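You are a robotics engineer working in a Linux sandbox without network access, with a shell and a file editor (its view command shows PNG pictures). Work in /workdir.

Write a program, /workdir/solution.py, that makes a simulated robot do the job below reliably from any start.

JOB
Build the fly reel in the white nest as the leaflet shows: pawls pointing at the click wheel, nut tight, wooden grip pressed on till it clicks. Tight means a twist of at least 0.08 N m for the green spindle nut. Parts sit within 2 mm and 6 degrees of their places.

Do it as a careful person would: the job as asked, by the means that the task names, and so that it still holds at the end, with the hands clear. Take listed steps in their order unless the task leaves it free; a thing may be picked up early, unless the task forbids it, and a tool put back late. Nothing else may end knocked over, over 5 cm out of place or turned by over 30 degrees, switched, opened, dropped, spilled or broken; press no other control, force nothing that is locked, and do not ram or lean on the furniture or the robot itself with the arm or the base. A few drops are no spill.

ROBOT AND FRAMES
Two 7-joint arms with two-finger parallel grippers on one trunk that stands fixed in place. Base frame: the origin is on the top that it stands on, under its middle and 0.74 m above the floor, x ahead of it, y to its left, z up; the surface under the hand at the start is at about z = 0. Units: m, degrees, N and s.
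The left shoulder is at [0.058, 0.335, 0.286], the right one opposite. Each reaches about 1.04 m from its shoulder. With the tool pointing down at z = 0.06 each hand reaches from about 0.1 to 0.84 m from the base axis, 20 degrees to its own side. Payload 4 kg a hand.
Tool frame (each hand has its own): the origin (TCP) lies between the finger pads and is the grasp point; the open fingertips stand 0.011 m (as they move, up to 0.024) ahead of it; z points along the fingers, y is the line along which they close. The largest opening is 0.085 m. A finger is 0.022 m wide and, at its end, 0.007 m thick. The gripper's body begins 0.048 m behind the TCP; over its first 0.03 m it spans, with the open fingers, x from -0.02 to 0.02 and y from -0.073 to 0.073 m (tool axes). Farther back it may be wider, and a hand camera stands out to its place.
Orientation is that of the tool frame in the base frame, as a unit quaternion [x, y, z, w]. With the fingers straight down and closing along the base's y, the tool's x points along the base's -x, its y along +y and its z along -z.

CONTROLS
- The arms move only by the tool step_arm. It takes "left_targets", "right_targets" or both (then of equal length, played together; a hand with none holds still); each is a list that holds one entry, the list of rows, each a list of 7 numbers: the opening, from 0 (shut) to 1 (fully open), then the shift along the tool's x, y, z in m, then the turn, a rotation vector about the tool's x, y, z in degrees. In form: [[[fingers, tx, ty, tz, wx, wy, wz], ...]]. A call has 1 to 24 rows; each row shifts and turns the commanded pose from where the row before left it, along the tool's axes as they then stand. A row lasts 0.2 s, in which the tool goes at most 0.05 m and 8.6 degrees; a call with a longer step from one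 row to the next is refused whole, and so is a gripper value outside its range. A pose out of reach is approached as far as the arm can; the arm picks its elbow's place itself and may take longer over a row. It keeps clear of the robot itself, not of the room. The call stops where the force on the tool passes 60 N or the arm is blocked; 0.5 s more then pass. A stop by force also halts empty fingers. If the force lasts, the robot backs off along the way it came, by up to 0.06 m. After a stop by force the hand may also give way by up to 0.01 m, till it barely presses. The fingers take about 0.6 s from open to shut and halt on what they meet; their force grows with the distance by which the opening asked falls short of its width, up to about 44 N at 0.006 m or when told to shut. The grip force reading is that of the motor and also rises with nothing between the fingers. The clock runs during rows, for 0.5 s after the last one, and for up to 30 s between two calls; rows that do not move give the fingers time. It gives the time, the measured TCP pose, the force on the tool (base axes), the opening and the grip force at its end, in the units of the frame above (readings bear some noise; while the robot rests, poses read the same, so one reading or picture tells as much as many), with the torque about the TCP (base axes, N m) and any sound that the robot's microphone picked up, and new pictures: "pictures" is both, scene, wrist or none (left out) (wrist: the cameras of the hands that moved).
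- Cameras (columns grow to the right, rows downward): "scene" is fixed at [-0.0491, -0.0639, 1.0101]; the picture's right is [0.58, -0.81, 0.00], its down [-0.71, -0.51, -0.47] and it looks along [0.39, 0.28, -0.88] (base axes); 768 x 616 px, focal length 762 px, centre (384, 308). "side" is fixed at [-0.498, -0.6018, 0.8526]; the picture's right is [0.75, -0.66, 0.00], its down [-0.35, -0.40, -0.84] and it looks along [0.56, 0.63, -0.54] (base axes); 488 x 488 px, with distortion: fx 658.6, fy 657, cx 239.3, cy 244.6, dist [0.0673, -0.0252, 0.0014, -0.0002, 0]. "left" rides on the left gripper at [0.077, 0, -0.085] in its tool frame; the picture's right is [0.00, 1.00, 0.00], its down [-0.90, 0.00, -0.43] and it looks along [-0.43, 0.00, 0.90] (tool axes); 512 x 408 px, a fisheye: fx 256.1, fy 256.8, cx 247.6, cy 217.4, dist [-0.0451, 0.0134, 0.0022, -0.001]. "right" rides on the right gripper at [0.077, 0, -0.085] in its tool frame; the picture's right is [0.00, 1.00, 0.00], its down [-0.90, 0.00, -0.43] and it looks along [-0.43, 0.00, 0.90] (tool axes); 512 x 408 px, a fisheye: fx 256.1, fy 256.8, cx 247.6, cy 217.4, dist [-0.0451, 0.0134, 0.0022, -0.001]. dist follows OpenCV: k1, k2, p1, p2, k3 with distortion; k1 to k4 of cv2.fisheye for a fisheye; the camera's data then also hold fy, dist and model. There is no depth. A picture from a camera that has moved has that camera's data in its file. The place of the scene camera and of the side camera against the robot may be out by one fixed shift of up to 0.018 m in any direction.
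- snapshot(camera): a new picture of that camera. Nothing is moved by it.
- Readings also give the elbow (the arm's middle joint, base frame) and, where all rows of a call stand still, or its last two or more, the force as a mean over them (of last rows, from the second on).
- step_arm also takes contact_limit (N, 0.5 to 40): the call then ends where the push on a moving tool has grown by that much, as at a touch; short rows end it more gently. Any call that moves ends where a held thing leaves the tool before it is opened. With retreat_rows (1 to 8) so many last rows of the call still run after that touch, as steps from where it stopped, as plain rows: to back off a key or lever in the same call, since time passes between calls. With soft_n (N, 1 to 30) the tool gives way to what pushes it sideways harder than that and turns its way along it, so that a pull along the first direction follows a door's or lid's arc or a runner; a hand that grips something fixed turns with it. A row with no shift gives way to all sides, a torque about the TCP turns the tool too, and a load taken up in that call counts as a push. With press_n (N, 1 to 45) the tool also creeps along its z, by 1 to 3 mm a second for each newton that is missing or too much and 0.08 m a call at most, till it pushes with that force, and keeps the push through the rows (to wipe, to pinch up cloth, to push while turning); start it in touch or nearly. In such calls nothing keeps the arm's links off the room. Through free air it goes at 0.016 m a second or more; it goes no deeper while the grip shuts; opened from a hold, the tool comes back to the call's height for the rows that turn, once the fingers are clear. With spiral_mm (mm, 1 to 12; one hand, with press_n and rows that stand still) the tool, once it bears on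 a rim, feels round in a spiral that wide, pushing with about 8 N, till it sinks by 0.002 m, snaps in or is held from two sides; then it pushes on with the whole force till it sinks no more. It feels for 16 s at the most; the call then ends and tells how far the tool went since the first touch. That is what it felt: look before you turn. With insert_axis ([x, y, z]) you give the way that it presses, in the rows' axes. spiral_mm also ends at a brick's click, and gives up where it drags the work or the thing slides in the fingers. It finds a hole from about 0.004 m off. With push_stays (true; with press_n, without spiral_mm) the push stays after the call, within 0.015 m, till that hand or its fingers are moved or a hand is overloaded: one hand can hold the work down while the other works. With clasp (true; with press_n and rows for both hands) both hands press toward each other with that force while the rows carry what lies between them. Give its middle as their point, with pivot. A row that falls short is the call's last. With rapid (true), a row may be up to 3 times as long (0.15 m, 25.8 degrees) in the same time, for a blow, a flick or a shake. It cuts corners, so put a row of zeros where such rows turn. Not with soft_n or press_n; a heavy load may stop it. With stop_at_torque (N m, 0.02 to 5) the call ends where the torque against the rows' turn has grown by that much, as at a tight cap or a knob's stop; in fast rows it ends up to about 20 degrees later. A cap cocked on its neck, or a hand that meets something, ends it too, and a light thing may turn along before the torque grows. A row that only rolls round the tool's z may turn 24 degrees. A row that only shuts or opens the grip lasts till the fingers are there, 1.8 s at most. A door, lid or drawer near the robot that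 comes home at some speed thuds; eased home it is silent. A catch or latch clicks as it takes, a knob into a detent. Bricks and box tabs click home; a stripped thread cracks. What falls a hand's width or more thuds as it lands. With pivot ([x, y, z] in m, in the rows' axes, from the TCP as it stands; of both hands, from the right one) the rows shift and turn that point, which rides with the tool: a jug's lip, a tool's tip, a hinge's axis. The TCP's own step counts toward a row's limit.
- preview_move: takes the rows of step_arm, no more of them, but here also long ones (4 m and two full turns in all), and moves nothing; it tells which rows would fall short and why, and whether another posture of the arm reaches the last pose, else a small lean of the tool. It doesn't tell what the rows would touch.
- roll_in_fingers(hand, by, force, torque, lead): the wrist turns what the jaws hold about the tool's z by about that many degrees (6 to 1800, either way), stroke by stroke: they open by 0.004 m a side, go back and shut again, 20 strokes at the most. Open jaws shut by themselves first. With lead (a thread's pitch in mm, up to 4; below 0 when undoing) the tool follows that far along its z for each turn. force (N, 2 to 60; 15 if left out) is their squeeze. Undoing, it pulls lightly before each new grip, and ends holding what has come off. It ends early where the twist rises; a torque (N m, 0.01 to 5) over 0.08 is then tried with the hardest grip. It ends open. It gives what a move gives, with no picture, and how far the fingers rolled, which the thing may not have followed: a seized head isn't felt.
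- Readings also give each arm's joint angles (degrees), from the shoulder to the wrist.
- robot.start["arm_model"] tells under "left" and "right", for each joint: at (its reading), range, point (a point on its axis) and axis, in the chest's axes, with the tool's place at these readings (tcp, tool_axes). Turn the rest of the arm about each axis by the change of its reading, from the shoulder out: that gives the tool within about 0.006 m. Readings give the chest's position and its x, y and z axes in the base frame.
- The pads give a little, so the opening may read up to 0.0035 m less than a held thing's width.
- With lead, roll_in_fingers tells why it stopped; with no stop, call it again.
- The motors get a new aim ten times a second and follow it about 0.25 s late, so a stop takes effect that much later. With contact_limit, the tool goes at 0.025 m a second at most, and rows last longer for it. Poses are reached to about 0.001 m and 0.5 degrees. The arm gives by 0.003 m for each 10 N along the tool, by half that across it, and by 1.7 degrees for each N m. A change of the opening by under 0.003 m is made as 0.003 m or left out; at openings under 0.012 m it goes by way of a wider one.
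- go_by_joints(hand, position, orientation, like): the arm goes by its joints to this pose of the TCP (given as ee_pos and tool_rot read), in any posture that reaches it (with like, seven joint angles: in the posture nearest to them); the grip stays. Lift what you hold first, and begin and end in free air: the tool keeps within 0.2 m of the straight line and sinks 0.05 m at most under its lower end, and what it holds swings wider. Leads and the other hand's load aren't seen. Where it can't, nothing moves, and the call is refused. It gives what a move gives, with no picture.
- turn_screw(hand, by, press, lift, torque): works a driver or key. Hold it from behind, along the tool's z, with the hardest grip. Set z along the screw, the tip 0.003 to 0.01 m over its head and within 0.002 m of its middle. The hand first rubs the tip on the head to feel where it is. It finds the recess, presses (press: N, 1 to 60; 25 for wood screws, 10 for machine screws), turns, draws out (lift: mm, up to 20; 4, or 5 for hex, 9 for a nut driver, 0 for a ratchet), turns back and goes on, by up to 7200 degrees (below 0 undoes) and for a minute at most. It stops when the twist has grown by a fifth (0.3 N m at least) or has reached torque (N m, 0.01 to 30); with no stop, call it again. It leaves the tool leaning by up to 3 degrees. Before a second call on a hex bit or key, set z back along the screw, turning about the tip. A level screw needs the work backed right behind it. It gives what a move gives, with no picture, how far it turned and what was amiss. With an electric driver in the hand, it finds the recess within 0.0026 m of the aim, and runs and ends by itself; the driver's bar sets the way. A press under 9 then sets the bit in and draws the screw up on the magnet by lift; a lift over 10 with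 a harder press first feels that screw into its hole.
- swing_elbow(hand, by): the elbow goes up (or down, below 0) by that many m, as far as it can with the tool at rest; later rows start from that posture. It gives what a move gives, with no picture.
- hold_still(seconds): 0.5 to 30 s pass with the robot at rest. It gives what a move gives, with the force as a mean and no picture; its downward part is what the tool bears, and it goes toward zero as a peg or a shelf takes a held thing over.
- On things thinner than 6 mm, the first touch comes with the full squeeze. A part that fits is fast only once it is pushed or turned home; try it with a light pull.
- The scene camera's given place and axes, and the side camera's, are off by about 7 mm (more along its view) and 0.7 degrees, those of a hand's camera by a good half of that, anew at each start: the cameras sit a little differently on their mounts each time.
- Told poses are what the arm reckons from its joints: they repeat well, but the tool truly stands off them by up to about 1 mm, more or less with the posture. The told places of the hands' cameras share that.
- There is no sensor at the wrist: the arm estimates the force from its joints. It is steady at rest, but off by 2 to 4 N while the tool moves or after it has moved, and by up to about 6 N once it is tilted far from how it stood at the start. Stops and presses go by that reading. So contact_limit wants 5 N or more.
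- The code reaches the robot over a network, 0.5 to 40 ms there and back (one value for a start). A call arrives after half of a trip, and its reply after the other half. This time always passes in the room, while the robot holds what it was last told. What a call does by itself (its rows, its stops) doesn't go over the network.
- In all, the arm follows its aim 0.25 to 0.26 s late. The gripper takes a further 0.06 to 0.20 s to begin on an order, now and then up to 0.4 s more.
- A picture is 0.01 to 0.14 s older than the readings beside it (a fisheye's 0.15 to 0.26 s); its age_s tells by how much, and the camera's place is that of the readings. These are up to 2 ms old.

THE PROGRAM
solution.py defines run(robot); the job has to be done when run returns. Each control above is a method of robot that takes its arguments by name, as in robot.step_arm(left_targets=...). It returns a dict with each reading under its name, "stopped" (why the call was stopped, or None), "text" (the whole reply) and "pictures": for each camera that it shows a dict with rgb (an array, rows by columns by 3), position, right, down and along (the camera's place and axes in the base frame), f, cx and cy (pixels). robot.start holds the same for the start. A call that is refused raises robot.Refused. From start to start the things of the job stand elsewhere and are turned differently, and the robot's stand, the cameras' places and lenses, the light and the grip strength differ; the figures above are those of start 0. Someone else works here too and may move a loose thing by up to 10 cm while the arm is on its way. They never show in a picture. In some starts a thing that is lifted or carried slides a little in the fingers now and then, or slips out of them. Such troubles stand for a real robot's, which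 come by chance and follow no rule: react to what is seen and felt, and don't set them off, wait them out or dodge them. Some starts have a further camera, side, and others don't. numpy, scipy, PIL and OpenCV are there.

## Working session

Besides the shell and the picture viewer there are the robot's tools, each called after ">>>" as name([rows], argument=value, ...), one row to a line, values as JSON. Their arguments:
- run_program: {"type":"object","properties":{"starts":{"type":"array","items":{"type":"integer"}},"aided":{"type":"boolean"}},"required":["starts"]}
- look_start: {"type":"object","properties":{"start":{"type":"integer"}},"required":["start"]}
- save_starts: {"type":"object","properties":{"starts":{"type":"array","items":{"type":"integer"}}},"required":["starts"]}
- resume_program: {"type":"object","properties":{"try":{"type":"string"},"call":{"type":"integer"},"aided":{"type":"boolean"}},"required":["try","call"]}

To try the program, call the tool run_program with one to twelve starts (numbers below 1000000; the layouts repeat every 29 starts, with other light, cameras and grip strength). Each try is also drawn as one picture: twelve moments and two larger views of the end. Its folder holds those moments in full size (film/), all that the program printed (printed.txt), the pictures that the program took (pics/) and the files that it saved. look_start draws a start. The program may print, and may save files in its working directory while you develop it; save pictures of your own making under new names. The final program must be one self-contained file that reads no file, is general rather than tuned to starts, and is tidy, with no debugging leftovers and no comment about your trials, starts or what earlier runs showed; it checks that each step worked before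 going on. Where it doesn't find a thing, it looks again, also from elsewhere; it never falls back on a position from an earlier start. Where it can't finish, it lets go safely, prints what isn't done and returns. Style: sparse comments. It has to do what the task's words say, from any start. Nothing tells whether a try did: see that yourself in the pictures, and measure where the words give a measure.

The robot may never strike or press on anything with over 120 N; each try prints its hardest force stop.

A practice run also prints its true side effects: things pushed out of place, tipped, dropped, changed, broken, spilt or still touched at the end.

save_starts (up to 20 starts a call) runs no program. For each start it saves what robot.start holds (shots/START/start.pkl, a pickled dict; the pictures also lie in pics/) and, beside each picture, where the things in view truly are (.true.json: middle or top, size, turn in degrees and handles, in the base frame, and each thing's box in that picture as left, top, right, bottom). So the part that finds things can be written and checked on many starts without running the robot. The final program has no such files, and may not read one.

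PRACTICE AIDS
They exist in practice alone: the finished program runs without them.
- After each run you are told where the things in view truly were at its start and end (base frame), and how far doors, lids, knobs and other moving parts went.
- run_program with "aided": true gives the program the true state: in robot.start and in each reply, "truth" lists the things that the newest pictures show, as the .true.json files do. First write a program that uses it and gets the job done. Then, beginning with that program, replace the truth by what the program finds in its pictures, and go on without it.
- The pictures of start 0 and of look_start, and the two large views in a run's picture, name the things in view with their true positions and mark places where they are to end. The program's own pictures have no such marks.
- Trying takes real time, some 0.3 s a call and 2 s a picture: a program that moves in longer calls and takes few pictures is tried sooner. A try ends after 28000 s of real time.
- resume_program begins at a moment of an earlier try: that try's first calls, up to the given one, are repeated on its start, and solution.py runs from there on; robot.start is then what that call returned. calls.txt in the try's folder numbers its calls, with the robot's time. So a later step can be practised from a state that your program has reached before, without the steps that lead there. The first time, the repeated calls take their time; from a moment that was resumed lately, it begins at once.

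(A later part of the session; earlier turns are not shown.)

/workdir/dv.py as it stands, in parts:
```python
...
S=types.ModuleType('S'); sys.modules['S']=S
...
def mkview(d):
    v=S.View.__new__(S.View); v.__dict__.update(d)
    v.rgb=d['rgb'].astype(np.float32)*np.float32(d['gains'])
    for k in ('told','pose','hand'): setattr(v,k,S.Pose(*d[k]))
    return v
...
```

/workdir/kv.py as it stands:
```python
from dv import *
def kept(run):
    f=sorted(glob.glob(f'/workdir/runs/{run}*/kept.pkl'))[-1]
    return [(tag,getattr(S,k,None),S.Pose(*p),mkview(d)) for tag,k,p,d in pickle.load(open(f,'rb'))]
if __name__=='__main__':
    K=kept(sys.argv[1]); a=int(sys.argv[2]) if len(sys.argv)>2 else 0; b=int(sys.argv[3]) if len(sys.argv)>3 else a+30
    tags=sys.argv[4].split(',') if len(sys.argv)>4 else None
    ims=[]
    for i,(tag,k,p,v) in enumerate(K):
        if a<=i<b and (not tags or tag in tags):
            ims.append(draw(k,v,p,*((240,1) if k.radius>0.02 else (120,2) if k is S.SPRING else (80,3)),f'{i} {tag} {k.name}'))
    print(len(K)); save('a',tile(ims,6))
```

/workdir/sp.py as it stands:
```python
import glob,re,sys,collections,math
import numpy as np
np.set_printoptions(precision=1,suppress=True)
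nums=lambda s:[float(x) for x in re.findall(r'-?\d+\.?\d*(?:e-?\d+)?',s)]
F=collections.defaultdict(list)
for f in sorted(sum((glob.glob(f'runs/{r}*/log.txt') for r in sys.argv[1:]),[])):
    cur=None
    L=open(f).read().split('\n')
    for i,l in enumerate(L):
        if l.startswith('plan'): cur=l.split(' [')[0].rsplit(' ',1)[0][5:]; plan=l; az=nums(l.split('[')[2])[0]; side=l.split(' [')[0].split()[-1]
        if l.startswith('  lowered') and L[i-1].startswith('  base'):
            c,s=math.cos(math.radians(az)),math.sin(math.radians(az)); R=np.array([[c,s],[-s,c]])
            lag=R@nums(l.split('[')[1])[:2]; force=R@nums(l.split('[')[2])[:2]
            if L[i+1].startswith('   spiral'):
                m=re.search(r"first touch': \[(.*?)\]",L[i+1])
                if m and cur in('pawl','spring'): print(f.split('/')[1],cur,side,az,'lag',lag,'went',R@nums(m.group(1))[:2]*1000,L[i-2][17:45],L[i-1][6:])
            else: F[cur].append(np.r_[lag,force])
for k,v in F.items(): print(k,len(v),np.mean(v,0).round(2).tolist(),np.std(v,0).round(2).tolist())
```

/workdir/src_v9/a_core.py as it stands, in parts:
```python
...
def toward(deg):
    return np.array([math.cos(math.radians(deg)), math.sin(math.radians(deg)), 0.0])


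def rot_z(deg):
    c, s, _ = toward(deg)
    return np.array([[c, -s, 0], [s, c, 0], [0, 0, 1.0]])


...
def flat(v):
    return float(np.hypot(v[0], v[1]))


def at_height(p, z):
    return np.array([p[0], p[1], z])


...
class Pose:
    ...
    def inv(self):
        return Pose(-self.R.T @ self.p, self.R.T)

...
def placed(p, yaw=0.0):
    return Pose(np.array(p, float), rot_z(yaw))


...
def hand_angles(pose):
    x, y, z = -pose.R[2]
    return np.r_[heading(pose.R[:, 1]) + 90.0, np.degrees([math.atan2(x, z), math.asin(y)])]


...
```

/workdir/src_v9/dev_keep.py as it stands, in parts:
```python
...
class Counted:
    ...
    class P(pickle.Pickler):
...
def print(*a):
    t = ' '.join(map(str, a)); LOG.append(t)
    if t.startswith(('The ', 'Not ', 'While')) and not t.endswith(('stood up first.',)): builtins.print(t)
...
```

>>> run_program(starts=[116,117,118,119,120,121,122,123,124,125,126,127], aided=true)

```text
start 116: the program ran to its end; ended at 897 s after 358 calls; force stops 0; side effects: none; picture: runs/081_start116/film.png
truly, at the start (base frame, m): fly reel frame middle [0.329, 0.415, 0.031], turned -99.0 degrees; bronze click wheel middle [0.344, 0.135, 0.004], turned 94.0 degrees; red pawl middle [0.257, 0.149, 0.004], turned -44.0 degrees; pawl spring middle [0.421, 0.249, 0.004], turned 34.0 degrees; small spool bearing middle [0.218, 0.479, 0.004], turned 149.0 degrees; red pawl middle [0.152, -0.003, 0.004], turned 71.0 degrees; pawl spring middle [0.051, 0.146, 0.004], turned -67.0 degrees; small spool bearing middle [0.162, 0.37, 0.004], turned -4.0 degrees; brass bearing spacer middle [0.399, 0.149, 0.007], turned -148.0 degrees; fly reel spool middle [0.403, 0.02, 0.02], turned 77.0 degrees; green spindle nut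 middle [0.186, 0.21, 0.007], turned -108.0 degrees; wooden grip middle [0.119, 0.198, 0.007], turned 143.0 degrees; knurled rotor nut middle [0.372, -0.081, 0.007], turned -84.0 degrees; rusty bearing middle [0.303, -0.088, 0.006], turned -84.0 degrees; winged drag nut middle [0.427, -0.125, 0.01], turned -84.0 degrees; bearing retainer middle [0.359, -0.142, 0.005], turned -84.0 degrees
truly, at the end (base frame, m): fly reel frame middle [0.304, 0.259, 0.037], turned -83.0 degrees; bronze click wheel middle [0.296, 0.258, 0.015], turned 115.0 degrees; red pawl middle [0.299, 0.237, 0.014], turned -85.0 degrees; pawl spring middle [0.296, 0.289, 0.014], turned 98.0 degrees; small spool bearing middle [0.296, 0.258, 0.045], turned 142.0 degrees; red pawl middle [0.294, 0.279, 0.014], turned 97.0 degrees; pawl spring middle [0.296, 0.227, 0.014], turned -83.0 degrees; small spool bearing middle [0.296, 0.258, 0.023], turned -27.0 degrees; brass bearing spacer middle [0.296, 0.258, 0.034], turned -141.0 degrees; fly reel spool middle [0.296, 0.258, 0.041], turned -84.0 degrees; green spindle nut middle [0.296, 0.258, 0.066], turned -116.0 degrees; wooden grip middle [0.3, 0.22, 0.061], turned 109.0 degrees; care kit leaflet middle [0.448, 0.838, 0.133], turned -84.0 degrees; care kit case middle [0.196, 0.766, 0.012], turned -84.0 degrees; pink swab carton middle [0.007, 0.789, 0.031], turned -84.0 degrees; orange wax stick middle [0.061, 0.949, 0.028], turned -84.0 degrees
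The pawl once more: it does not point the right way.
The pawl once more: it had to be moved first.
The bearing once more: it had to be moved first.
The bearing once more: it had to be moved first.
The fly reel is built.
The verdict: 11 seen; frame z 0.037 tilt 0 odd: []

start 117: the program ran to its end; ended at 865 s after 335 calls; force stops 0; side effects: none; picture: runs/081_start117/film.png
truly, at the start (base frame, m): fly reel frame middle [0.269, 0.369, 0.031], turned 71.0 degrees; bronze click wheel middle [0.222, 0.174, 0.004], turned -87.0 degrees; red pawl middle [0.32, -0.036, 0.004], turned -95.0 degrees; pawl spring middle [0.206, 0.108, 0.004], turned -128.0 degrees; small spool bearing middle [0.161, 0.282, 0.004], turned -158.0 degrees; red pawl middle [0.289, -0.09, 0.004], turned 51.0 degrees; pawl spring middle [0.093, -0.018, 0.004], turned -69.0 degrees; small spool bearing middle [0.386, 0.307, 0.004], turned 20.0 degrees; brass bearing spacer middle [0.074, 0.068, 0.007], turned -4.0 degrees; fly reel spool middle [0.412, -0.021, 0.02], turned -14.0 degrees; green spindle nut middle [0.166, 0.179, 0.007], turned -112.0 degrees; wooden grip middle [0.261, 0.031, 0.007], turned -175.0 degrees; care kit case middle [0.327, 0.679, 0.012], turned -94.0 degrees; care kit leaflet middle [0.588, 0.707, 0.133], turned -94.0 degrees; fly reel leaflet middle [0.613, 0.218, 0.133], turned -92.0 degrees; knurled rotor nut middle [0.358, -0.185, 0.007], turned -94.0 degrees
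truly, at the end (base frame, m): fly reel frame middle [0.347, 0.161, 0.037], turned -93.0 degrees; bronze click wheel middle [0.339, 0.162, 0.016], turned -104.0 degrees; red pawl middle [0.34, 0.182, 0.014], turned 87.0 degrees; pawl spring middle [0.334, 0.131, 0.014], turned -92.0 degrees; small spool bearing middle [0.339, 0.162, 0.045], turned -174.0 degrees; red pawl middle [0.338, 0.141, 0.014], turned -91.0 degrees; pawl spring middle [0.344, 0.192, 0.014], turned 87.0 degrees; small spool bearing middle [0.34, 0.162, 0.023], turned -16.0 degrees; brass bearing spacer middle [0.339, 0.162, 0.034], turned 52.0 degrees; fly reel spool middle [0.339, 0.162, 0.041], turned -92.0 degrees; green spindle nut middle [0.339, 0.162, 0.066], turned -130.0 degrees; wooden grip middle [0.261, 0.031, 0.007], turned -175.0 degrees; gear brush middle [0.154, 0.867, 0.045], turned -94.0 degrees; orange wax stick middle [0.225, 0.883, 0.028], turned -94.0 degrees; pink swab carton middle [0.145, 0.733, 0.031], turned -94.0 degrees; yellow grease jar middle [0.15, 0.808, 0.021], turned -94.0 degrees
The frame once more: it slipped out of the fingers.
The spring once more: the fingers did not get it.
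The spring once more: it had to be moved first.
The bearing once more: it had to be moved first.
Not done: the nut did not run down tight. Still to fit: nut, grip
The verdict: 11 seen; frame z 0.037 tilt 0 odd: [('wooden grip', np.float64(131.3), 0, 86)]

start 118: the program ran to its end; ended at 799 s after 320 calls; force stops 0; side effects: none; picture: runs/081_start118/film.png
truly, at the start (base frame, m): fly reel frame middle [0.31, 0.289, 0.031], turned 3.0 degrees; bronze click wheel middle [0.219, 0.065, 0.004], turned -128.0 degrees; red pawl middle [0.168, -0.001, 0.004], turned -35.0 degrees; pawl spring middle [0.219, 0.196, 0.004], turned -3.0 degrees; small spool bearing middle [0.269, -0.06, 0.004], turned 60.0 degrees; red pawl middle [0.19, -0.083, 0.004], turned -58.0 degrees; pawl spring middle [0.087, 0.042, 0.004], turned -175.0 degrees; small spool bearing middle [0.201, 0.142, 0.004], turned 52.0 degrees; brass bearing spacer middle [0.45, 0.272, 0.007], turned -21.0 degrees; fly reel spool middle [0.424, -0.068, 0.02], turned 67.0 degrees; green spindle nut middle [0.139, 0.084, 0.007], turned -92.0 degrees; wooden grip middle [0.266, 0.038, 0.007], turned -30.0 degrees; care kit leaflet middle [0.62, 0.618, 0.133], turned -95.0 degrees; care kit case middle [0.358, 0.598, 0.012], turned -95.0 degrees; fly reel leaflet middle [0.627, 0.055, 0.133], turned -95.0 degrees; knurled rotor nut middle [0.362, -0.266, 0.007], turned -95.0 degrees
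truly, at the end (base frame, m): fly reel frame middle [0.362, 0.08, 0.037], turned -95.0 degrees; bronze click wheel middle [0.354, 0.081, 0.015], turned -107.0 degrees; red pawl middle [0.356, 0.102, 0.014], turned 87.0 degrees; pawl spring middle [0.348, 0.051, 0.014], turned -95.0 degrees; small spool bearing middle [0.354, 0.081, 0.023], turned 88.0 degrees; red pawl middle [0.352, 0.06, 0.014], turned -94.0 degrees; small spool bearing middle [0.354, 0.081, 0.045], turned 78.0 degrees; brass bearing spacer middle [0.354, 0.081, 0.034], turned -40.0 degrees; fly reel spool middle [0.354, 0.081, 0.041], turned -95.0 degrees; green spindle nut middle [0.354, 0.081, 0.066], turned -46.0 degrees; wooden grip middle [0.35, 0.043, 0.061], turned -74.0 degrees; gear brush middle [0.19, 0.791, 0.045], turned -95.0 degrees; green cleaner flask middle [0.196, 0.847, 0.04], turned -95.0 degrees; orange wax stick middle [0.262, 0.805, 0.028], turned -95.0 degrees; yellow grease jar middle [0.185, 0.733, 0.021], turned -95.0 degrees; pink swab carton middle [0.178, 0.658, 0.031], turned -95.0 degrees
The spring once more: it lay elsewhere.
The spring once more: it had to be moved first.
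The fly reel is built.
The verdict: 11 seen; frame z 0.037 tilt 0 odd: []

start 119: the program ran to its end; ended at 943 s after 349 calls; force stops 0; side effects: none; picture: runs/081_start119/film.png
truly, at the start (base frame, m): fly reel frame middle [0.181, 0.563, 0.031], turned 41.0 degrees; bronze click wheel middle [0.144, 0.227, 0.004], turned -19.0 degrees; red pawl middle [0.199, 0.253, 0.004], turned -175.0 degrees; pawl spring middle [0.191, 0.161, 0.004], turned 2.0 degrees; small spool bearing middle [0.193, 0.442, 0.004], turned 96.0 degrees; red pawl middle [0.266, 0.184, 0.004], turned 23.0 degrees; pawl spring middle [0.308, 0.067, 0.004], turned -15.0 degrees; small spool bearing middle [0.382, 0.496, 0.004], turned -10.0 degrees; brass bearing spacer middle [0.424, 0.375, 0.007], turned -150.0 degrees; fly reel spool middle [0.382, 0.2, 0.02], turned 13.0 degrees; green spindle nut middle [0.309, 0.476, 0.007], turned -96.0 degrees; wooden grip middle [0.162, 0.273, 0.007], turned 84.0 degrees; knurled rotor nut middle [0.358, 0.002, 0.007], turned -87.0 degrees; winged drag nut middle [0.411, -0.045, 0.01], turned -87.0 degrees; rusty bearing middle [0.288, -0.001, 0.006], turned -87.0 degrees; bearing retainer middle [0.341, -0.059, 0.005], turned -87.0 degrees
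truly, at the end (base frame, m): fly reel frame middle [0.309, 0.346, 0.037], turned -87.0 degrees; bronze click wheel middle [0.301, 0.345, 0.015], turned -132.0 degrees; red pawl middle [0.302, 0.325, 0.014], turned -90.0 degrees; pawl spring middle [0.299, 0.314, 0.014], turned -87.0 degrees; small spool bearing middle [0.301, 0.345, 0.045], turned 55.0 degrees; red pawl middle [0.3, 0.366, 0.014], turned 91.0 degrees; pawl spring middle [0.303, 0.377, 0.014], turned 93.0 degrees; small spool bearing middle [0.301, 0.346, 0.023], turned -37.0 degrees; brass bearing spacer middle [0.301, 0.345, 0.034], turned -132.0 degrees; fly reel spool middle [0.301, 0.345, 0.041], turned -89.0 degrees; green spindle nut middle [0.301, 0.345, 0.066], turned -67.0 degrees; wooden grip middle [0.302, 0.307, 0.062], turned 97.0 degrees; care kit case middle [0.231, 0.857, 0.012], turned -87.0 degrees; bearing tube middle [0.051, 0.769, 0.029], turned -87.0 degrees; white oiler middle [0.048, 0.823, 0.04], turned -87.0 degrees; pink swab carton middle [0.045, 0.891, 0.031], turned -87.0 degrees
The click wheel once more: it slipped out of the fingers.
The bearing once more: it had to be moved first.
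The fly reel is built.
The verdict: 11 seen; frame z 0.037 tilt 0 odd: [('bronze click wheel', np.float64(0.7), 0, 180)]

start 120: the program ran to its end; ended at 754 s after 303 calls; force stops 0; side effects: none; picture: runs/081_start120/film.png
truly, at the start (base frame, m): fly reel frame middle [0.395, 0.183, 0.031], turned 80.0 degrees; bronze click wheel middle [0.217, 0.014, 0.004], turned -87.0 degrees; red pawl middle [0.182, -0.021, 0.004], turned -22.0 degrees; pawl spring middle [0.196, 0.062, 0.004], turned -87.0 degrees; small spool bearing middle [0.178, 0.12, 0.004], turned 54.0 degrees; red pawl middle [0.071, 0.036, 0.004], turned -65.0 degrees; pawl spring middle [0.207, -0.084, 0.004], turned 21.0 degrees; small spool bearing middle [0.329, 0.299, 0.004], turned 53.0 degrees; brass bearing spacer middle [0.227, 0.235, 0.007], turned 46.0 degrees; fly reel spool middle [0.346, -0.113, 0.02], turned -139.0 degrees; green spindle nut middle [0.232, 0.154, 0.007], turned 69.0 degrees; wooden grip middle [0.146, 0.016, 0.007], turned -154.0 degrees; fly reel leaflet middle [0.594, 0.027, 0.133], turned -97.0 degrees; knurled rotor nut middle [0.321, -0.288, 0.007], turned -97.0 degrees; winged drag nut middle [0.365, -0.343, 0.01], turned -97.0 degrees; rusty bearing middle [0.252, -0.279, 0.006], turned -97.0 degrees
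truly, at the end (base frame, m): fly reel frame middle [0.331, 0.059, 0.037], turned -97.0 degrees; bronze click wheel middle [0.323, 0.06, 0.015], turned -63.0 degrees; red pawl middle [0.325, 0.081, 0.014], turned 83.0 degrees; pawl spring middle [0.315, 0.03, 0.014], turned -97.0 degrees; small spool bearing middle [0.323, 0.061, 0.023], turned 32.0 degrees; red pawl middle [0.32, 0.039, 0.014], turned -96.0 degrees; pawl spring middle [0.33, 0.09, 0.014], turned 84.0 degrees; small spool bearing middle [0.323, 0.06, 0.045], turned 46.0 degrees; brass bearing spacer middle [0.323, 0.06, 0.034], turned 40.0 degrees; fly reel spool middle [0.323, 0.06, 0.041], turned -97.0 degrees; green spindle nut middle [0.323, 0.06, 0.066], turned 79.0 degrees; wooden grip middle [0.318, 0.022, 0.062], turned 142.0 degrees; orange wax stick middle [0.249, 0.785, 0.028], turned -97.0 degrees; surf reel spool middle [0.276, -0.584, 0.025], turned -97.0 degrees; scrap tray middle [0.151, -0.573, 0.011], turned -97.0 degrees; care kit case middle [0.339, 0.576, 0.012], turned -97.0 degrees
The pawl once more: it had to be moved first.
The grip once more: it had to be moved first.
The fly reel is built.
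The verdict: 11 seen; frame z 0.037 tilt 0 odd: []

start 121: the program ran to its end; ended at 762 s after 317 calls; force stops 0; side effects: none; picture: runs/081_start121/film.png
truly, at the start (base frame, m): fly reel frame middle [0.237, 0.342, 0.031], turned 34.0 degrees; bronze click wheel middle [0.222, -0.038, 0.004], turned -108.0 degrees; red pawl middle [0.373, -0.02, 0.004], turned 49.0 degrees; pawl spring middle [0.107, 0.094, 0.004], turned 84.0 degrees; small spool bearing middle [0.205, 0.223, 0.004], turned 109.0 degrees; red pawl middle [0.269, -0.113, 0.004], turned -103.0 degrees; pawl spring middle [0.109, 0.2, 0.004], turned 95.0 degrees; small spool bearing middle [0.041, 0.144, 0.004], turned -167.0 degrees; brass bearing spacer middle [0.199, 0.082, 0.007], turned -25.0 degrees; fly reel spool middle [0.362, -0.116, 0.02], turned -108.0 degrees; green spindle nut middle [0.267, 0.222, 0.007], turned -83.0 degrees; wooden grip middle [0.438, 0.104, 0.007], turned 25.0 degrees; care kit leaflet middle [0.48, 0.683, 0.133], turned -86.0 degrees; fly reel leaflet middle [0.579, 0.061, 0.133], turned -86.0 degrees; care kit case middle [0.225, 0.621, 0.012], turned -86.0 degrees; knurled rotor nut middle [0.368, -0.231, 0.007], turned -86.0 degrees
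truly, at the end (base frame, m): fly reel frame middle [0.313, 0.111, 0.037], turned -87.0 degrees; bronze click wheel middle [0.305, 0.111, 0.015], turned -90.0 degrees; red pawl middle [0.304, 0.132, 0.014], turned 94.0 degrees; pawl spring middle [0.307, 0.142, 0.014], turned 94.0 degrees; small spool bearing middle [0.305, 0.111, 0.023], turned 99.0 degrees; red pawl middle [0.306, 0.09, 0.014], turned -87.0 degrees; pawl spring middle [0.303, 0.08, 0.014], turned -87.0 degrees; small spool bearing middle [0.305, 0.111, 0.045], turned 152.0 degrees; brass bearing spacer middle [0.305, 0.111, 0.034], turned -36.0 degrees; fly reel spool middle [0.305, 0.111, 0.041], turned -87.0 degrees; green spindle nut middle [0.305, 0.111, 0.066], turned -92.0 degrees; wooden grip middle [0.307, 0.073, 0.062], turned 29.0 degrees; orange wax stick middle [0.096, 0.81, 0.028], turned -86.0 degrees; gear brush middle [0.028, 0.785, 0.045], turned -86.0 degrees; green cleaner flask middle [0.024, 0.841, 0.04], turned -86.0 degrees; care kit leaflet middle [0.48, 0.683, 0.133], turned -86.0 degrees
The grip once more: it had to be moved first.
The fly reel is built.
The verdict: 11 seen; frame z 0.037 tilt 0 odd: []

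start 122: the program ran to its end; ended at 787 s after 320 calls; force stops 0; side effects: none; picture: runs/081_start122/film.png
truly, at the start (base frame, m): fly reel frame middle [0.434, 0.241, 0.031], turned 169.0 degrees; bronze click wheel middle [0.238, 0.082, 0.004], turned -158.0 degrees; red pawl middle [0.176, -0.047, 0.004], turned 148.0 degrees; pawl spring middle [0.106, 0.184, 0.004], turned 42.0 degrees; small spool bearing middle [0.268, 0.235, 0.004], turned -120.0 degrees; red pawl middle [0.107, -0.155, 0.004], turned -14.0 degrees; pawl spring middle [0.324, -0.028, 0.004], turned 76.0 degrees; small spool bearing middle [0.155, 0.128, 0.004], turned 10.0 degrees; brass bearing spacer middle [0.458, -0.037, 0.007], turned 96.0 degrees; fly reel spool middle [0.344, -0.122, 0.02], turned -34.0 degrees; green spindle nut middle [0.126, 0.078, 0.007], turned -169.0 degrees; wooden grip middle [0.242, 0.158, 0.007], turned 13.0 degrees; fly reel leaflet middle [0.614, 0.054, 0.133], turned -94.0 degrees; care kit leaflet middle [0.594, 0.617, 0.133], turned -94.0 degrees; knurled rotor nut middle [0.357, -0.274, 0.007], turned -94.0 degrees; rusty bearing middle [0.287, -0.269, 0.006], turned -94.0 degrees
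truly, at the end (base frame, m): fly reel frame middle [0.348, 0.073, 0.037], turned -94.0 degrees; bronze click wheel middle [0.34, 0.074, 0.015], turned -146.0 degrees; red pawl middle [0.342, 0.095, 0.014], turned 85.0 degrees; pawl spring middle [0.335, 0.043, 0.014], turned -94.0 degrees; small spool bearing middle [0.341, 0.074, 0.023], turned -137.0 degrees; red pawl middle [0.339, 0.053, 0.014], turned -94.0 degrees; pawl spring middle [0.346, 0.105, 0.014], turned 87.0 degrees; small spool bearing middle [0.341, 0.074, 0.045], turned -9.0 degrees; brass bearing spacer middle [0.34, 0.074, 0.034], turned 122.0 degrees; fly reel spool middle [0.34, 0.074, 0.041], turned -95.0 degrees; green spindle nut middle [0.34, 0.074, 0.066], turned 169.0 degrees; wooden grip middle [0.338, 0.036, 0.062], turned -49.0 degrees; gear brush middle [0.161, 0.78, 0.045], turned -94.0 degrees; orange wax stick middle [0.232, 0.795, 0.028], turned -94.0 degrees; green cleaner flask middle [0.165, 0.836, 0.04], turned -94.0 degrees; yellow grease jar middle [0.157, 0.721, 0.021], turned -94.0 degrees
The fly reel is built.
The verdict: 11 seen; frame z 0.037 tilt 0 odd: []

start 123: the program ran to its end; ended at 794 s after 329 calls; force stops 0; side effects: none; picture: runs/081_start123/film.png
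truly, at the start (base frame, m): fly reel frame middle [0.32, 0.416, 0.031], turned -124.0 degrees; bronze click wheel middle [0.227, 0.087, 0.004], turned -159.0 degrees; red pawl middle [0.113, -0.016, 0.004], turned 95.0 degrees; pawl spring middle [0.449, 0.144, 0.004], turned 163.0 degrees; small spool bearing middle [0.231, 0.218, 0.004], turned 13.0 degrees; red pawl middle [0.108, -0.064, 0.004], turned -150.0 degrees; pawl spring middle [0.216, 0.01, 0.004], turned -59.0 degrees; small spool bearing middle [0.137, 0.298, 0.004], turned 24.0 degrees; brass bearing spacer middle [0.181, 0.248, 0.007], turned 70.0 degrees; fly reel spool middle [0.401, -0.042, 0.02], turned 15.0 degrees; green spindle nut middle [0.449, 0.207, 0.007], turned -84.0 degrees; wooden grip middle [0.276, 0.085, 0.007], turned 175.0 degrees; care kit leaflet middle [0.545, 0.754, 0.133], turned -90.0 degrees; care kit case middle [0.287, 0.709, 0.012], turned -90.0 degrees; knurled rotor nut middle [0.372, -0.151, 0.007], turned -90.0 degrees; rusty bearing middle [0.302, -0.151, 0.006], turned -90.0 degrees
truly, at the end (base frame, m): fly reel frame middle [0.341, 0.195, 0.037], turned -90.0 degrees; bronze click wheel middle [0.332, 0.195, 0.015], turned -129.0 degrees; red pawl middle [0.333, 0.216, 0.014], turned 89.0 degrees; pawl spring middle [0.329, 0.164, 0.014], turned -90.0 degrees; small spool bearing middle [0.333, 0.195, 0.023], turned -1.0 degrees; red pawl middle [0.332, 0.174, 0.014], turned -90.0 degrees; pawl spring middle [0.336, 0.226, 0.014], turned 90.0 degrees; small spool bearing middle [0.333, 0.195, 0.045], turned 23.0 degrees; brass bearing spacer middle [0.332, 0.195, 0.034], turned 55.0 degrees; fly reel spool middle [0.333, 0.195, 0.041], turned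 -88.0 degrees; green spindle nut middle [0.333, 0.195, 0.066], turned -71.0 degrees; wooden grip middle [0.334, 0.157, 0.062], turned -177.0 degrees; care kit case middle [0.287, 0.709, 0.012], turned -90.0 degrees; care kit leaflet middle [0.545, 0.754, 0.133], turned -90.0 degrees
The pawl once more: it had to be moved first.
The bearing once more: it had to be moved first.
The grip once more: it had to be moved first.
The fly reel is built.
The verdict: 11 seen; frame z 0.037 tilt 0 odd: []

start 124: the program ran to its end; ended at 848 s after 351 calls; force stops 0; side effects: none; picture: runs/081_start124/film.png
truly, at the start (base frame, m): fly reel frame middle [0.375, 0.25, 0.031], turned 70.0 degrees; bronze click wheel middle [0.106, -0.024, 0.004], turned 23.0 degrees; red pawl middle [0.296, -0.082, 0.004], turned 155.0 degrees; pawl spring middle [0.28, -0.215, 0.004], turned -112.0 degrees; small spool bearing middle [0.166, 0.337, 0.004], turned -89.0 degrees; red pawl middle [0.259, -0.083, 0.004], turned 41.0 degrees; pawl spring middle [0.177, -0.022, 0.004], turned -109.0 degrees; small spool bearing middle [0.395, 0.147, 0.004], turned -79.0 degrees; brass bearing spacer middle [0.471, 0.107, 0.007], turned 20.0 degrees; fly reel spool middle [0.392, -0.11, 0.02], turned -93.0 degrees; green spindle nut middle [0.123, 0.174, 0.007], turned 124.0 degrees; wooden grip middle [0.229, 0.197, 0.007], turned -56.0 degrees; fly reel leaflet middle [0.608, 0.046, 0.133], turned -95.0 degrees; winged drag nut middle [0.389, -0.331, 0.01], turned -95.0 degrees; knurled rotor nut middle [0.344, -0.276, 0.007], turned -95.0 degrees; bearing retainer middle [0.318, -0.334, 0.005], turned -95.0 degrees
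truly, at the end (base frame, m): fly reel frame middle [0.343, 0.071, 0.037], turned -95.0 degrees; bronze click wheel middle [0.335, 0.072, 0.015], turned 63.0 degrees; red pawl middle [0.333, 0.051, 0.014], turned -94.0 degrees; small spool bearing middle [0.335, 0.072, 0.045], turned -123.0 degrees; red pawl middle [0.337, 0.092, 0.014], turned 83.0 degrees; pawl spring middle [0.328, 0.041, 0.014], turned -95.0 degrees; small spool bearing middle [0.335, 0.071, 0.023], turned -101.0 degrees; brass bearing spacer middle [0.335, 0.072, 0.034], turned 1.0 degrees; fly reel spool middle [0.335, 0.071, 0.041], turned -95.0 degrees; green spindle nut middle [0.335, 0.071, 0.066], turned 95.0 degrees; wooden grip middle [0.332, 0.033, 0.061], turned -122.0 degrees; yellow grease jar middle [0.165, 0.722, 0.021], turned -95.0 degrees; pink swab carton middle [0.158, 0.647, 0.031], turned -95.0 degrees; white oiler middle [0.151, 0.58, 0.04], turned -95.0 degrees; surf reel spool middle [0.306, -0.574, 0.025], turned -95.0 degrees; scrap tray middle [0.182, -0.566, 0.011], turned -95.0 degrees
The click wheel once more: it had to be moved first.
The bearing once more: it had to be moved first.
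The grip once more: it had to be moved first.
The fly reel is built.
The verdict: 11 seen; frame z 0.037 tilt 0 odd: []

start 125: the program ran to its end; ended at 822 s after 331 calls; force stops 0; side effects: none; picture: runs/081_start125/film.png
truly, at the start (base frame, m): fly reel frame middle [0.398, 0.245, 0.031], turned 166.0 degrees; bronze click wheel middle [0.104, 0.061, 0.004], turned -5.0 degrees; red pawl middle [0.242, -0.201, 0.004], turned -121.0 degrees; pawl spring middle [0.264, -0.136, 0.004], turned -88.0 degrees; small spool bearing middle [0.31, 0.323, 0.004], turned 164.0 degrees; red pawl middle [0.137, -0.071, 0.004], turned -20.0 degrees; pawl spring middle [0.456, 0.11, 0.004], turned -146.0 degrees; small spool bearing middle [0.148, 0.182, 0.004], turned 28.0 degrees; brass bearing spacer middle [0.11, 0.262, 0.007], turned -125.0 degrees; fly reel spool middle [0.379, -0.1, 0.02], turned -123.0 degrees; green spindle nut middle [0.202, 0.028, 0.007], turned 73.0 degrees; wooden grip middle [0.235, 0.141, 0.007], turned 71.0 degrees; fly reel leaflet middle [0.604, 0.031, 0.133], turned -96.0 degrees; knurled rotor nut middle [0.335, -0.287, 0.007], turned -96.0 degrees; winged drag nut middle [0.38, -0.342, 0.01], turned -96.0 degrees; rusty bearing middle [0.266, -0.28, 0.006], turned -96.0 degrees
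truly, at the end (base frame, m): fly reel frame middle [0.34, 0.059, 0.037], turned -96.0 degrees; bronze click wheel middle [0.332, 0.06, 0.015], turned 35.0 degrees; red pawl middle [0.33, 0.039, 0.014], turned -95.0 degrees; pawl spring middle [0.339, 0.09, 0.014], turned 84.0 degrees; small spool bearing middle [0.333, 0.06, 0.045], turned 145.0 degrees; red pawl middle [0.334, 0.081, 0.014], turned 83.0 degrees; pawl spring middle [0.326, 0.029, 0.014], turned -96.0 degrees; small spool bearing middle [0.333, 0.06, 0.023], turned 9.0 degrees; brass bearing spacer middle [0.332, 0.06, 0.034], turned -161.0 degrees; fly reel spool middle [0.333, 0.06, 0.041], turned -96.0 degrees; green spindle nut middle [0.332, 0.06, 0.066], turned 67.0 degrees; wooden grip middle [0.328, 0.022, 0.062], turned 26.0 degrees; yellow grease jar middle [0.169, 0.714, 0.021], turned -96.0 degrees; pink swab carton middle [0.162, 0.639, 0.031], turned -96.0 degrees; surf reel spool middle [0.294, -0.585, 0.025], turned -96.0 degrees; white oiler middle [0.154, 0.571, 0.04], turned -96.0 degrees
The spacer once more: it had to be moved first.
The grip once more: it had to be moved first.
The fly reel is built.
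The verdict: 11 seen; frame z 0.037 tilt 0 odd: []

start 126: the program ran to its end; ended at 799 s after 331 calls; force stops 0; side effects: none; picture: runs/081_start126/film.png
truly, at the start (base frame, m): fly reel frame middle [0.381, 0.29, 0.031], turned -81.0 degrees; bronze click wheel middle [0.228, -0.023, 0.004], turned -124.0 degrees; red pawl middle [0.207, 0.039, 0.004], turned -53.0 degrees; pawl spring middle [0.193, 0.204, 0.004], turned 60.0 degrees; small spool bearing middle [0.224, 0.38, 0.004], turned -7.0 degrees; red pawl middle [0.23, -0.164, 0.004], turned -162.0 degrees; pawl spring middle [0.285, 0.176, 0.004], turned 52.0 degrees; small spool bearing middle [0.441, 0.087, 0.004], turned -91.0 degrees; brass bearing spacer middle [0.419, 0.168, 0.007], turned 163.0 degrees; fly reel spool middle [0.333, -0.167, 0.02], turned -59.0 degrees; green spindle nut middle [0.112, 0.094, 0.007], turned -145.0 degrees; wooden grip middle [0.299, -0.018, 0.007], turned 148.0 degrees; fly reel leaflet middle [0.578, -0.004, 0.133], turned -93.0 degrees; care kit leaflet middle [0.585, 0.628, 0.133], turned -94.0 degrees; knurled rotor nut middle [0.353, -0.264, 0.007], turned -94.0 degrees; rusty bearing middle [0.283, -0.259, 0.006], turned -94.0 degrees
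truly, at the end (base frame, m): fly reel frame middle [0.344, 0.083, 0.037], turned -93.0 degrees; bronze click wheel middle [0.336, 0.083, 0.015], turned -97.0 degrees; red pawl middle [0.334, 0.063, 0.014], turned -97.0 degrees; pawl spring middle [0.33, 0.053, 0.014], turned -93.0 degrees; small spool bearing middle [0.336, 0.083, 0.045], turned -25.0 degrees; red pawl middle [0.337, 0.104, 0.014], turned 86.0 degrees; pawl spring middle [0.341, 0.114, 0.014], turned 87.0 degrees; small spool bearing middle [0.336, 0.084, 0.023], turned -94.0 degrees; brass bearing spacer middle [0.336, 0.083, 0.034], turned 155.0 degrees; fly reel spool middle [0.336, 0.083, 0.041], turned -93.0 degrees; green spindle nut middle [0.336, 0.083, 0.066], turned -178.0 degrees; wooden grip middle [0.334, 0.045, 0.061], turned 146.0 degrees; pink swab carton middle [0.142, 0.655, 0.031], turned -94.0 degrees; white oiler middle [0.137, 0.587, 0.04], turned -94.0 degrees; scrap tray middle [0.199, -0.557, 0.011], turned -94.0 degrees; care kit case middle [0.323, 0.6, 0.012], turned -94.0 degrees
The spring once more: it had to be moved first.
The bearing once more: it had to be moved first.
The fly reel is built.
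The verdict: 11 seen; frame z 0.037 tilt 0 odd: [('red pawl', np.float64(1.2), 4.0, 0)]

start 127: the program ran to its end; ended at 932 s after 357 calls; force stops 0; side effects: none; picture: runs/081_start127/film.png
truly, at the start (base frame, m): fly reel frame middle [0.354, 0.347, 0.031], turned 35.0 degrees; bronze click wheel middle [0.1, 0.095, 0.004], turned 119.0 degrees; red pawl middle [0.326, 0.046, 0.004], turned -157.0 degrees; pawl spring middle [0.437, 0.02, 0.004], turned 28.0 degrees; small spool bearing middle [0.171, 0.394, 0.004], turned 50.0 degrees; red pawl middle [0.246, -0.021, 0.004], turned 144.0 degrees; pawl spring middle [0.209, 0.191, 0.004], turned 178.0 degrees; small spool bearing middle [0.374, 0.024, 0.004], turned -150.0 degrees; brass bearing spacer middle [0.133, 0.278, 0.007], turned -126.0 degrees; fly reel spool middle [0.425, -0.075, 0.02], turned 98.0 degrees; green spindle nut middle [0.165, 0.216, 0.007], turned -170.0 degrees; wooden grip middle [0.172, 0.053, 0.007], turned -37.0 degrees; fly reel leaflet middle [0.618, 0.224, 0.133], turned -90.0 degrees; knurled rotor nut middle [0.38, -0.203, 0.007], turned -91.0 degrees; winged drag nut middle [0.429, -0.254, 0.01], turned -91.0 degrees; rusty bearing middle [0.31, -0.202, 0.006], turned -91.0 degrees
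truly, at the end (base frame, m): fly reel frame middle [0.356, 0.143, 0.037], turned -91.0 degrees; bronze click wheel middle [0.349, 0.143, 0.016], turned 163.0 degrees; red pawl middle [0.348, 0.122, 0.014], turned -91.0 degrees; pawl spring middle [0.353, 0.174, 0.014], turned 88.0 degrees; small spool bearing middle [0.348, 0.143, 0.045], turned 50.0 degrees; red pawl middle [0.349, 0.164, 0.014], turned 89.0 degrees; pawl spring middle [0.344, 0.112, 0.014], turned -91.0 degrees; small spool bearing middle [0.348, 0.143, 0.023], turned -133.0 degrees; brass bearing spacer middle [0.349, 0.143, 0.034], turned -143.0 degrees; fly reel spool middle [0.348, 0.143, 0.041], turned -92.0 degrees; green spindle nut middle [0.348, 0.143, 0.066], turned 178.0 degrees; wooden grip middle [0.347, 0.105, 0.062], turned -62.0 degrees; pink swab carton middle [0.13, 0.705, 0.031], turned -91.0 degrees; white oiler middle [0.128, 0.637, 0.04], turned -91.0 degrees; care kit case middle [0.314, 0.658, 0.012], turned -91.0 degrees; bearing tube middle [0.127, 0.583, 0.029], turned -91.0 degrees
The spring once more: it slipped out of the fingers.
The spring once more: it had to be moved first.
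The spacer once more: it had to be moved first.
The bearing once more: it had to be moved first.
The fly reel is built.
The verdict: 11 seen; frame z 0.037 tilt 0 odd: []
```

```bash
cd /workdir; grep -v -E 'preview|push' runs/081_start117/log.txt | tail -22 | cut -c1-330; grep -h -E 'rolled' runs/081*/log.txt | sed -E "s/.*fingers rolled': ([0-9.-]+).*\} (.*)/\1 \2/" | tr '\n' ';'; echo; grep -v -E 'preview|push' runs/081_start116/log.txt | grep -B42 -A3 'does not point' | cut -c1-160; python3 sp.py 081
```

```text
  carried 0.024 0.68 [0.05 0.08 0.  ] 0.1
  lowered [-0.59  0.35  2.51] True [ 0.3 -0.5  2.9] 
  placed [-0.8 -0. ] 0.0 0.85
== state 14 nut call 305
plan nut right [30. -0. -0.] [11. -0. -0.] [ 0.   -0.   26.96] 22 1.5 [ 35.  28. -27.  64.  12.  90. -53.]
  seen [0.09 0.45] 0.0 0.63
  seen [-0.56  0.07] 0.0 0.58
  down [0.12 1.04 0.74] False [ 1.7 -0.2 -0.5]
  closed 0.0211 0.49 [-0.36 -0.29 -0.32] -0.1
  carried 0.0211 0.55 [-0.08 -0.    0.  ] 0.0
  base [0.34 0.14] 0.0 0.71
   settle 1 [-0.12  0.19  0.09]
  settled [-0.2  -0.12  3.52]
  placed [ 0.14 -0.38] -1.8 0.67
  snapped by [0.05 0.5  3.51]
  rolled {'fingers rolled': 860.0, 'strokes': 6} 0.0
  rolled {'fingers rolled': 900.0, 'strokes': 6} 0.3
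  rolled {'stopped': 'the grip shut on nothing', 'fingers rolled': 398.0, 'strokes': 4} -4.3
  base [1.34 0.25] 1.46 0.62
  placed [-0.2   0.07] 0.8 0.46
Not done: the nut did not run down tight. Still to fit: nut, grip
The verdict: 11 seen; frame z 0.037 tilt 0 odd: [('wooden grip', np.float64(131.3), 0, 86)]
980.0 3.3;900.0 5.4;277.0 5.2;860.0 0.0;900.0 0.3;398.0 -4.3;1030.0 3.6;940.0 6.0;181.0 6.4;840.0 2.2;900.0 4.2;399.0 5.9;1030.0 2.9;920.0 5.3;193.0 5.8;900.0 2.1;900.0 4.2;320.0 4.8;930.0 1.5;900.0 1.9;322.0 1.8;1020.0 0.6;900.0 1.8;219.0 2.0;820.0 0.4;900.0 2.4;425.0 2.7;820.0 1.0;900.0 3.7;425.0 5.6;890.0 2.4;900.0 4.4;361.0 4.8;870.0 2.1;900.0 4.4;373.0 6.2;
stock 12 / 12 [('fram', 322, 416, 0, 0.5), ('spoo', 404, 20, 0, 0.8), ('clic', 344, 134, 0, 0.59), ('nut', 187, 210, 0, 0.56), ('spac', 399, 148, 0, 0.58), ('pa
plan frame left [96. -0. -0.] [111.  -0.  -0.] [-0.   0.  57.2] 8 1.4 [  32.   26.   69.  112.  -12.   75. -136.]
  seen [-0.74  0.62] 0.0 0.49
  seen [ 0.14 -0.02] 0.2 0.45
  down [-0.69 -0.2  -0.3 ] False [-0.8 -0.5  0.2]
  closed 0.0076 0.38 [0.04 0.54 0.43] 0.3
  carried 0.0076 0.38 [-0.05 -0.09 -0.  ] -0.0
  lowered [0.16 0.15 2.93] True [ 0.5 -0.1 -1.8] 
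  placed [ 0.44 -0.83] 0.4 0.43
== state 1 click wheel call 62
plan click wheel left [90. -0. -0.] [111.  -0.  -0.] [ 0.    0.   25.68] 23 1.1 [ 64.  18.  59. 140. -28.  34. -94.]
  seen [0.5  1.61] 0.0 0.57
  seen [0.25 0.48] 0.0 0.51
  down [-0.03 -0.15  0.02] False [1.  0.  0.2]
  closed 0.0223 0.47 [ 0.38  0.49 -0.18] 0.2
  carried 0.0223 0.31 [-0.11  0.2  -0.  ] -0.0
  base [-0.34  0.14] 0.0 0.39
  lowered [0.42 0.11 2.85] True [ 0.  -0.7  1.2] 
  base [ 0.77 -0.8 ] 0.46 0.42
  placed [-0.08 -1.08] -0.0 0.48
== state 2 pawl call 74
plan pawl left [-48.  -0.  -0.] [-83.  -0.  -0.] [-4.   0.  28.7] 12 4.5 [ 60.  20.  55. 141. -33.  32. -90.]
  seen [0.53 0.54] 4.5 0.67
  seen [ 0.26 -0.25] 0.0 0.49
  down [ 0.68  0.04 -0.3 ] False [1.  0.3 0.3]
  closed 0.012 0.27 [0.14 0.56 0.52] -0.1
  carried 0.012 0.25 [0.16 0.4  0.  ] 0.0
  base [-0.79 -0.27] -0.37 0.26
  lowered [ 0.5  -0.24  0.11] False [0.7 0.8 0.4] 
  base [0.94 0.35] 0.91 0.28
  placed [ 0.07 -0.35] -0.6 0.79
== state 3 pawl call 87
plan pawl right [56. -0. -0.] [82. -0. -0.] [-3.86  1.04 28.7 ] 12 4.7 [ 25.  34. -49.  63.  25.  93. -62.]
  seen [0.23 0.65] 0.0 0.59
  seen [0.08 0.04] 0.0 0.4
  down [ 0.26  0.86 -0.3 ] False [ 0.5 -1.   1. ]
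  closed 0.012 0.2 [ 0.29 -0.13  0.19] 0.1
  carried 0.012 0.2 [0.34 0.66 0.  ] 0.0
  base [ 0.   -0.15] 1.06 0.21
  lowered [0.45 0.36 0.39] False [1.7 1.4 0.7] 
  base [-0.58 -0.35] -0.65 0.25
  placed [-0.08  0.03] -4.4 0.72
The pawl once more: it does not point the right way.
== state 4 pawl call 104
   unwound [-58.7, 27.0, 19.9, 64.3, -8.9, 90.0, -38.4]
plan pawl left [-86. -45.  -0.] [240. -45.  -0.] [-7.33  0.   29.19] 12 11.9 [ 30.  30. -37.  64.  18.  91. -58.]
081_start116 pawl left 83.0 lag [ 0.3 -0.6] went [0.4 0.3] .25 [ 0.25 -0.17  0.  ] -0.0  [-0.57 -0.2 ] 0.37 0.25
081_start118 pawl left 85.0 lag [-1.  1.] went [ 1.9 -2. ] .24 [ 0.15  0.03 -0.  ] -0.0  [-0.66 -1.01] -0.23 0.26
081_start119 pawl right 68.0 lag [ 0.9 -0.5] went [-3.1  3.6] .26 [0.6  0.04 0.  ] 0.0  [ 0.69 -0.69] 0.0 0.35
081_start119 pawl left 76.0 lag [-0.3 -0.5] went [-0.2  0.6] .23 [0.15 0.37 0.  ] -0.0  [-0.12 -1.36] 0.37 0.27
081_start122 pawl right 71.0 lag [0.7 0.3] went [-2.8 -1. ] .29 [ 0.4  -0.08  0.  ] -0.0  [0.22 0.13] 0.55 0.28
081_start124 pawl left 86.0 lag [-0.4 -0.2] went [0.8 2.2] 0.21 [ 0.29 -0.05 -0.  ] 0.0  [ 0.3  -0.49] 0.0 0.24
081_start125 pawl left 84.0 lag [ 0.1 -0.5] went [-1.6 -0.3] .24 [0.13 0.05 0.  ] -0.0  [ 0.08 -1.14] -0.24 0.23
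081_start126 pawl left 86.0 lag [-0.5 -0.3] went [0.6 2. ] 0.23 [ 0.24  0.09 -0.  ] -0.  [ 1.08 -1.89] 0.28 0.26
click wheel 12 [-0.12, -0.11, -0.17, 0.55] [0.38, 0.37, 1.24, 1.01]
pawl 17 [0.06, -0.12, 0.09, -0.4] [0.38, 0.37, 1.32, 0.78]
spring 24 [0.02, 0.08, 0.03, -0.11] [0.37, 0.43, 1.28, 1.27]
bearing 24 [0.03, 0.08, -0.21, -0.31] [0.27, 0.25, 1.11, 0.87]
spacer 12 [-0.12, -0.08, -0.53, -0.58] [0.35, 0.22, 1.68, 1.49]
grip 10 [0.25, 0.01, -0.08, -0.09] [0.42, 0.35, 1.09, 1.17]
```

```bash
cd /workdir && cat > t.py <<'EOF'
from kv import *
import collections
out=[]
for f in sorted(sum((glob.glob(f'runs/{r}*/kept.pkl') for r in ('051','052','055','057','063','065','081')),[])):
    run=f.split('/')[1]; K=pickle.load(open(f,'rb'))
    for i,(tag,k,p,d) in enumerate(K[:-3]):
        if tag=='hover' and k=='PAWL' and K[i+1][0]=='base' and d.get('truth'):
            out.append((run,K[i-1],K[i],K[i+1],K[i+2],K[i+3]))
pickle.dump(out,open('pawls.pkl','wb')); print(len(out))
EOF
python3 t.py; cat > t2.py <<'EOF'
from kv import *
import collections
G=collections.defaultdict(list)
for run,cl,ho,ba,ba2,pl in pickle.load(open('pawls.pkl','rb')):
    v=mkview(ho[3]); T=v.truth; ep=S.Pose(*ho[2]); ef=S.Pose(*ba[2])
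    if run.startswith('081'): ep=ep@S.placed([0.00045,0,0])
    F=[t for t in T if t['name']=='fly reel frame']; P=[t for t in T if t['name']=='red pawl' and t['centre'][2]>0.025]
    if not F or not P: continue
    F=F[0]; P=P[0]; tf=S.placed(S.at_height(F['centre'],0.006)-0.008*S.toward(F['yaw']+90),F['yaw']+90)
    tp=np.array(P['centre'])-0.00215*ep.R[:,0]
    s=1 if (ef.inv()@ep.p)[1]>0 else -1; pin=np.array([0,s*0.0232,0])
    az=S.hand_angles(v.hand)[0]; R=S.rot_z(-az)
    a=R@(ep.p-tp); b=R@(ef@pin-tf@pin); c=R@(S.Pose(*pl[2]).p-tf@pin); e=R@(ef@pin-S.Pose(*pl[2]).p); g=R@(S.Pose(*ba2[2])@pin-S.Pose(*pl[2]).p)
    if pl[0]=='placed' and S.flat(c)<0.004: G[s].append(np.r_[a[:2],b[:2],(b-a)[:2],e[:2],g[:2]]*1000)
for s,r in G.items(): print(s,len(r),'\n',np.mean(r,0).round(2),'\n',np.std(r,0).round(2))
EOF
python3 t2.py
```

```text
118
1 59 
 [-0.06 -0.29 -0.7  -0.01 -0.64  0.28 -0.74 -0.39 -0.58  0.28] 
 [0.54 0.7  0.55 0.49 0.51 0.56 0.58 0.64 0.34 0.34]
-1 59 
 [ 0.08 -0.11 -0.35 -0.13 -0.43 -0.02 -0.79 -0.76 -0.53 -0.11] 
 [0.52 0.59 0.54 0.57 0.46 0.52 0.58 0.93 0.26 0.25]
```

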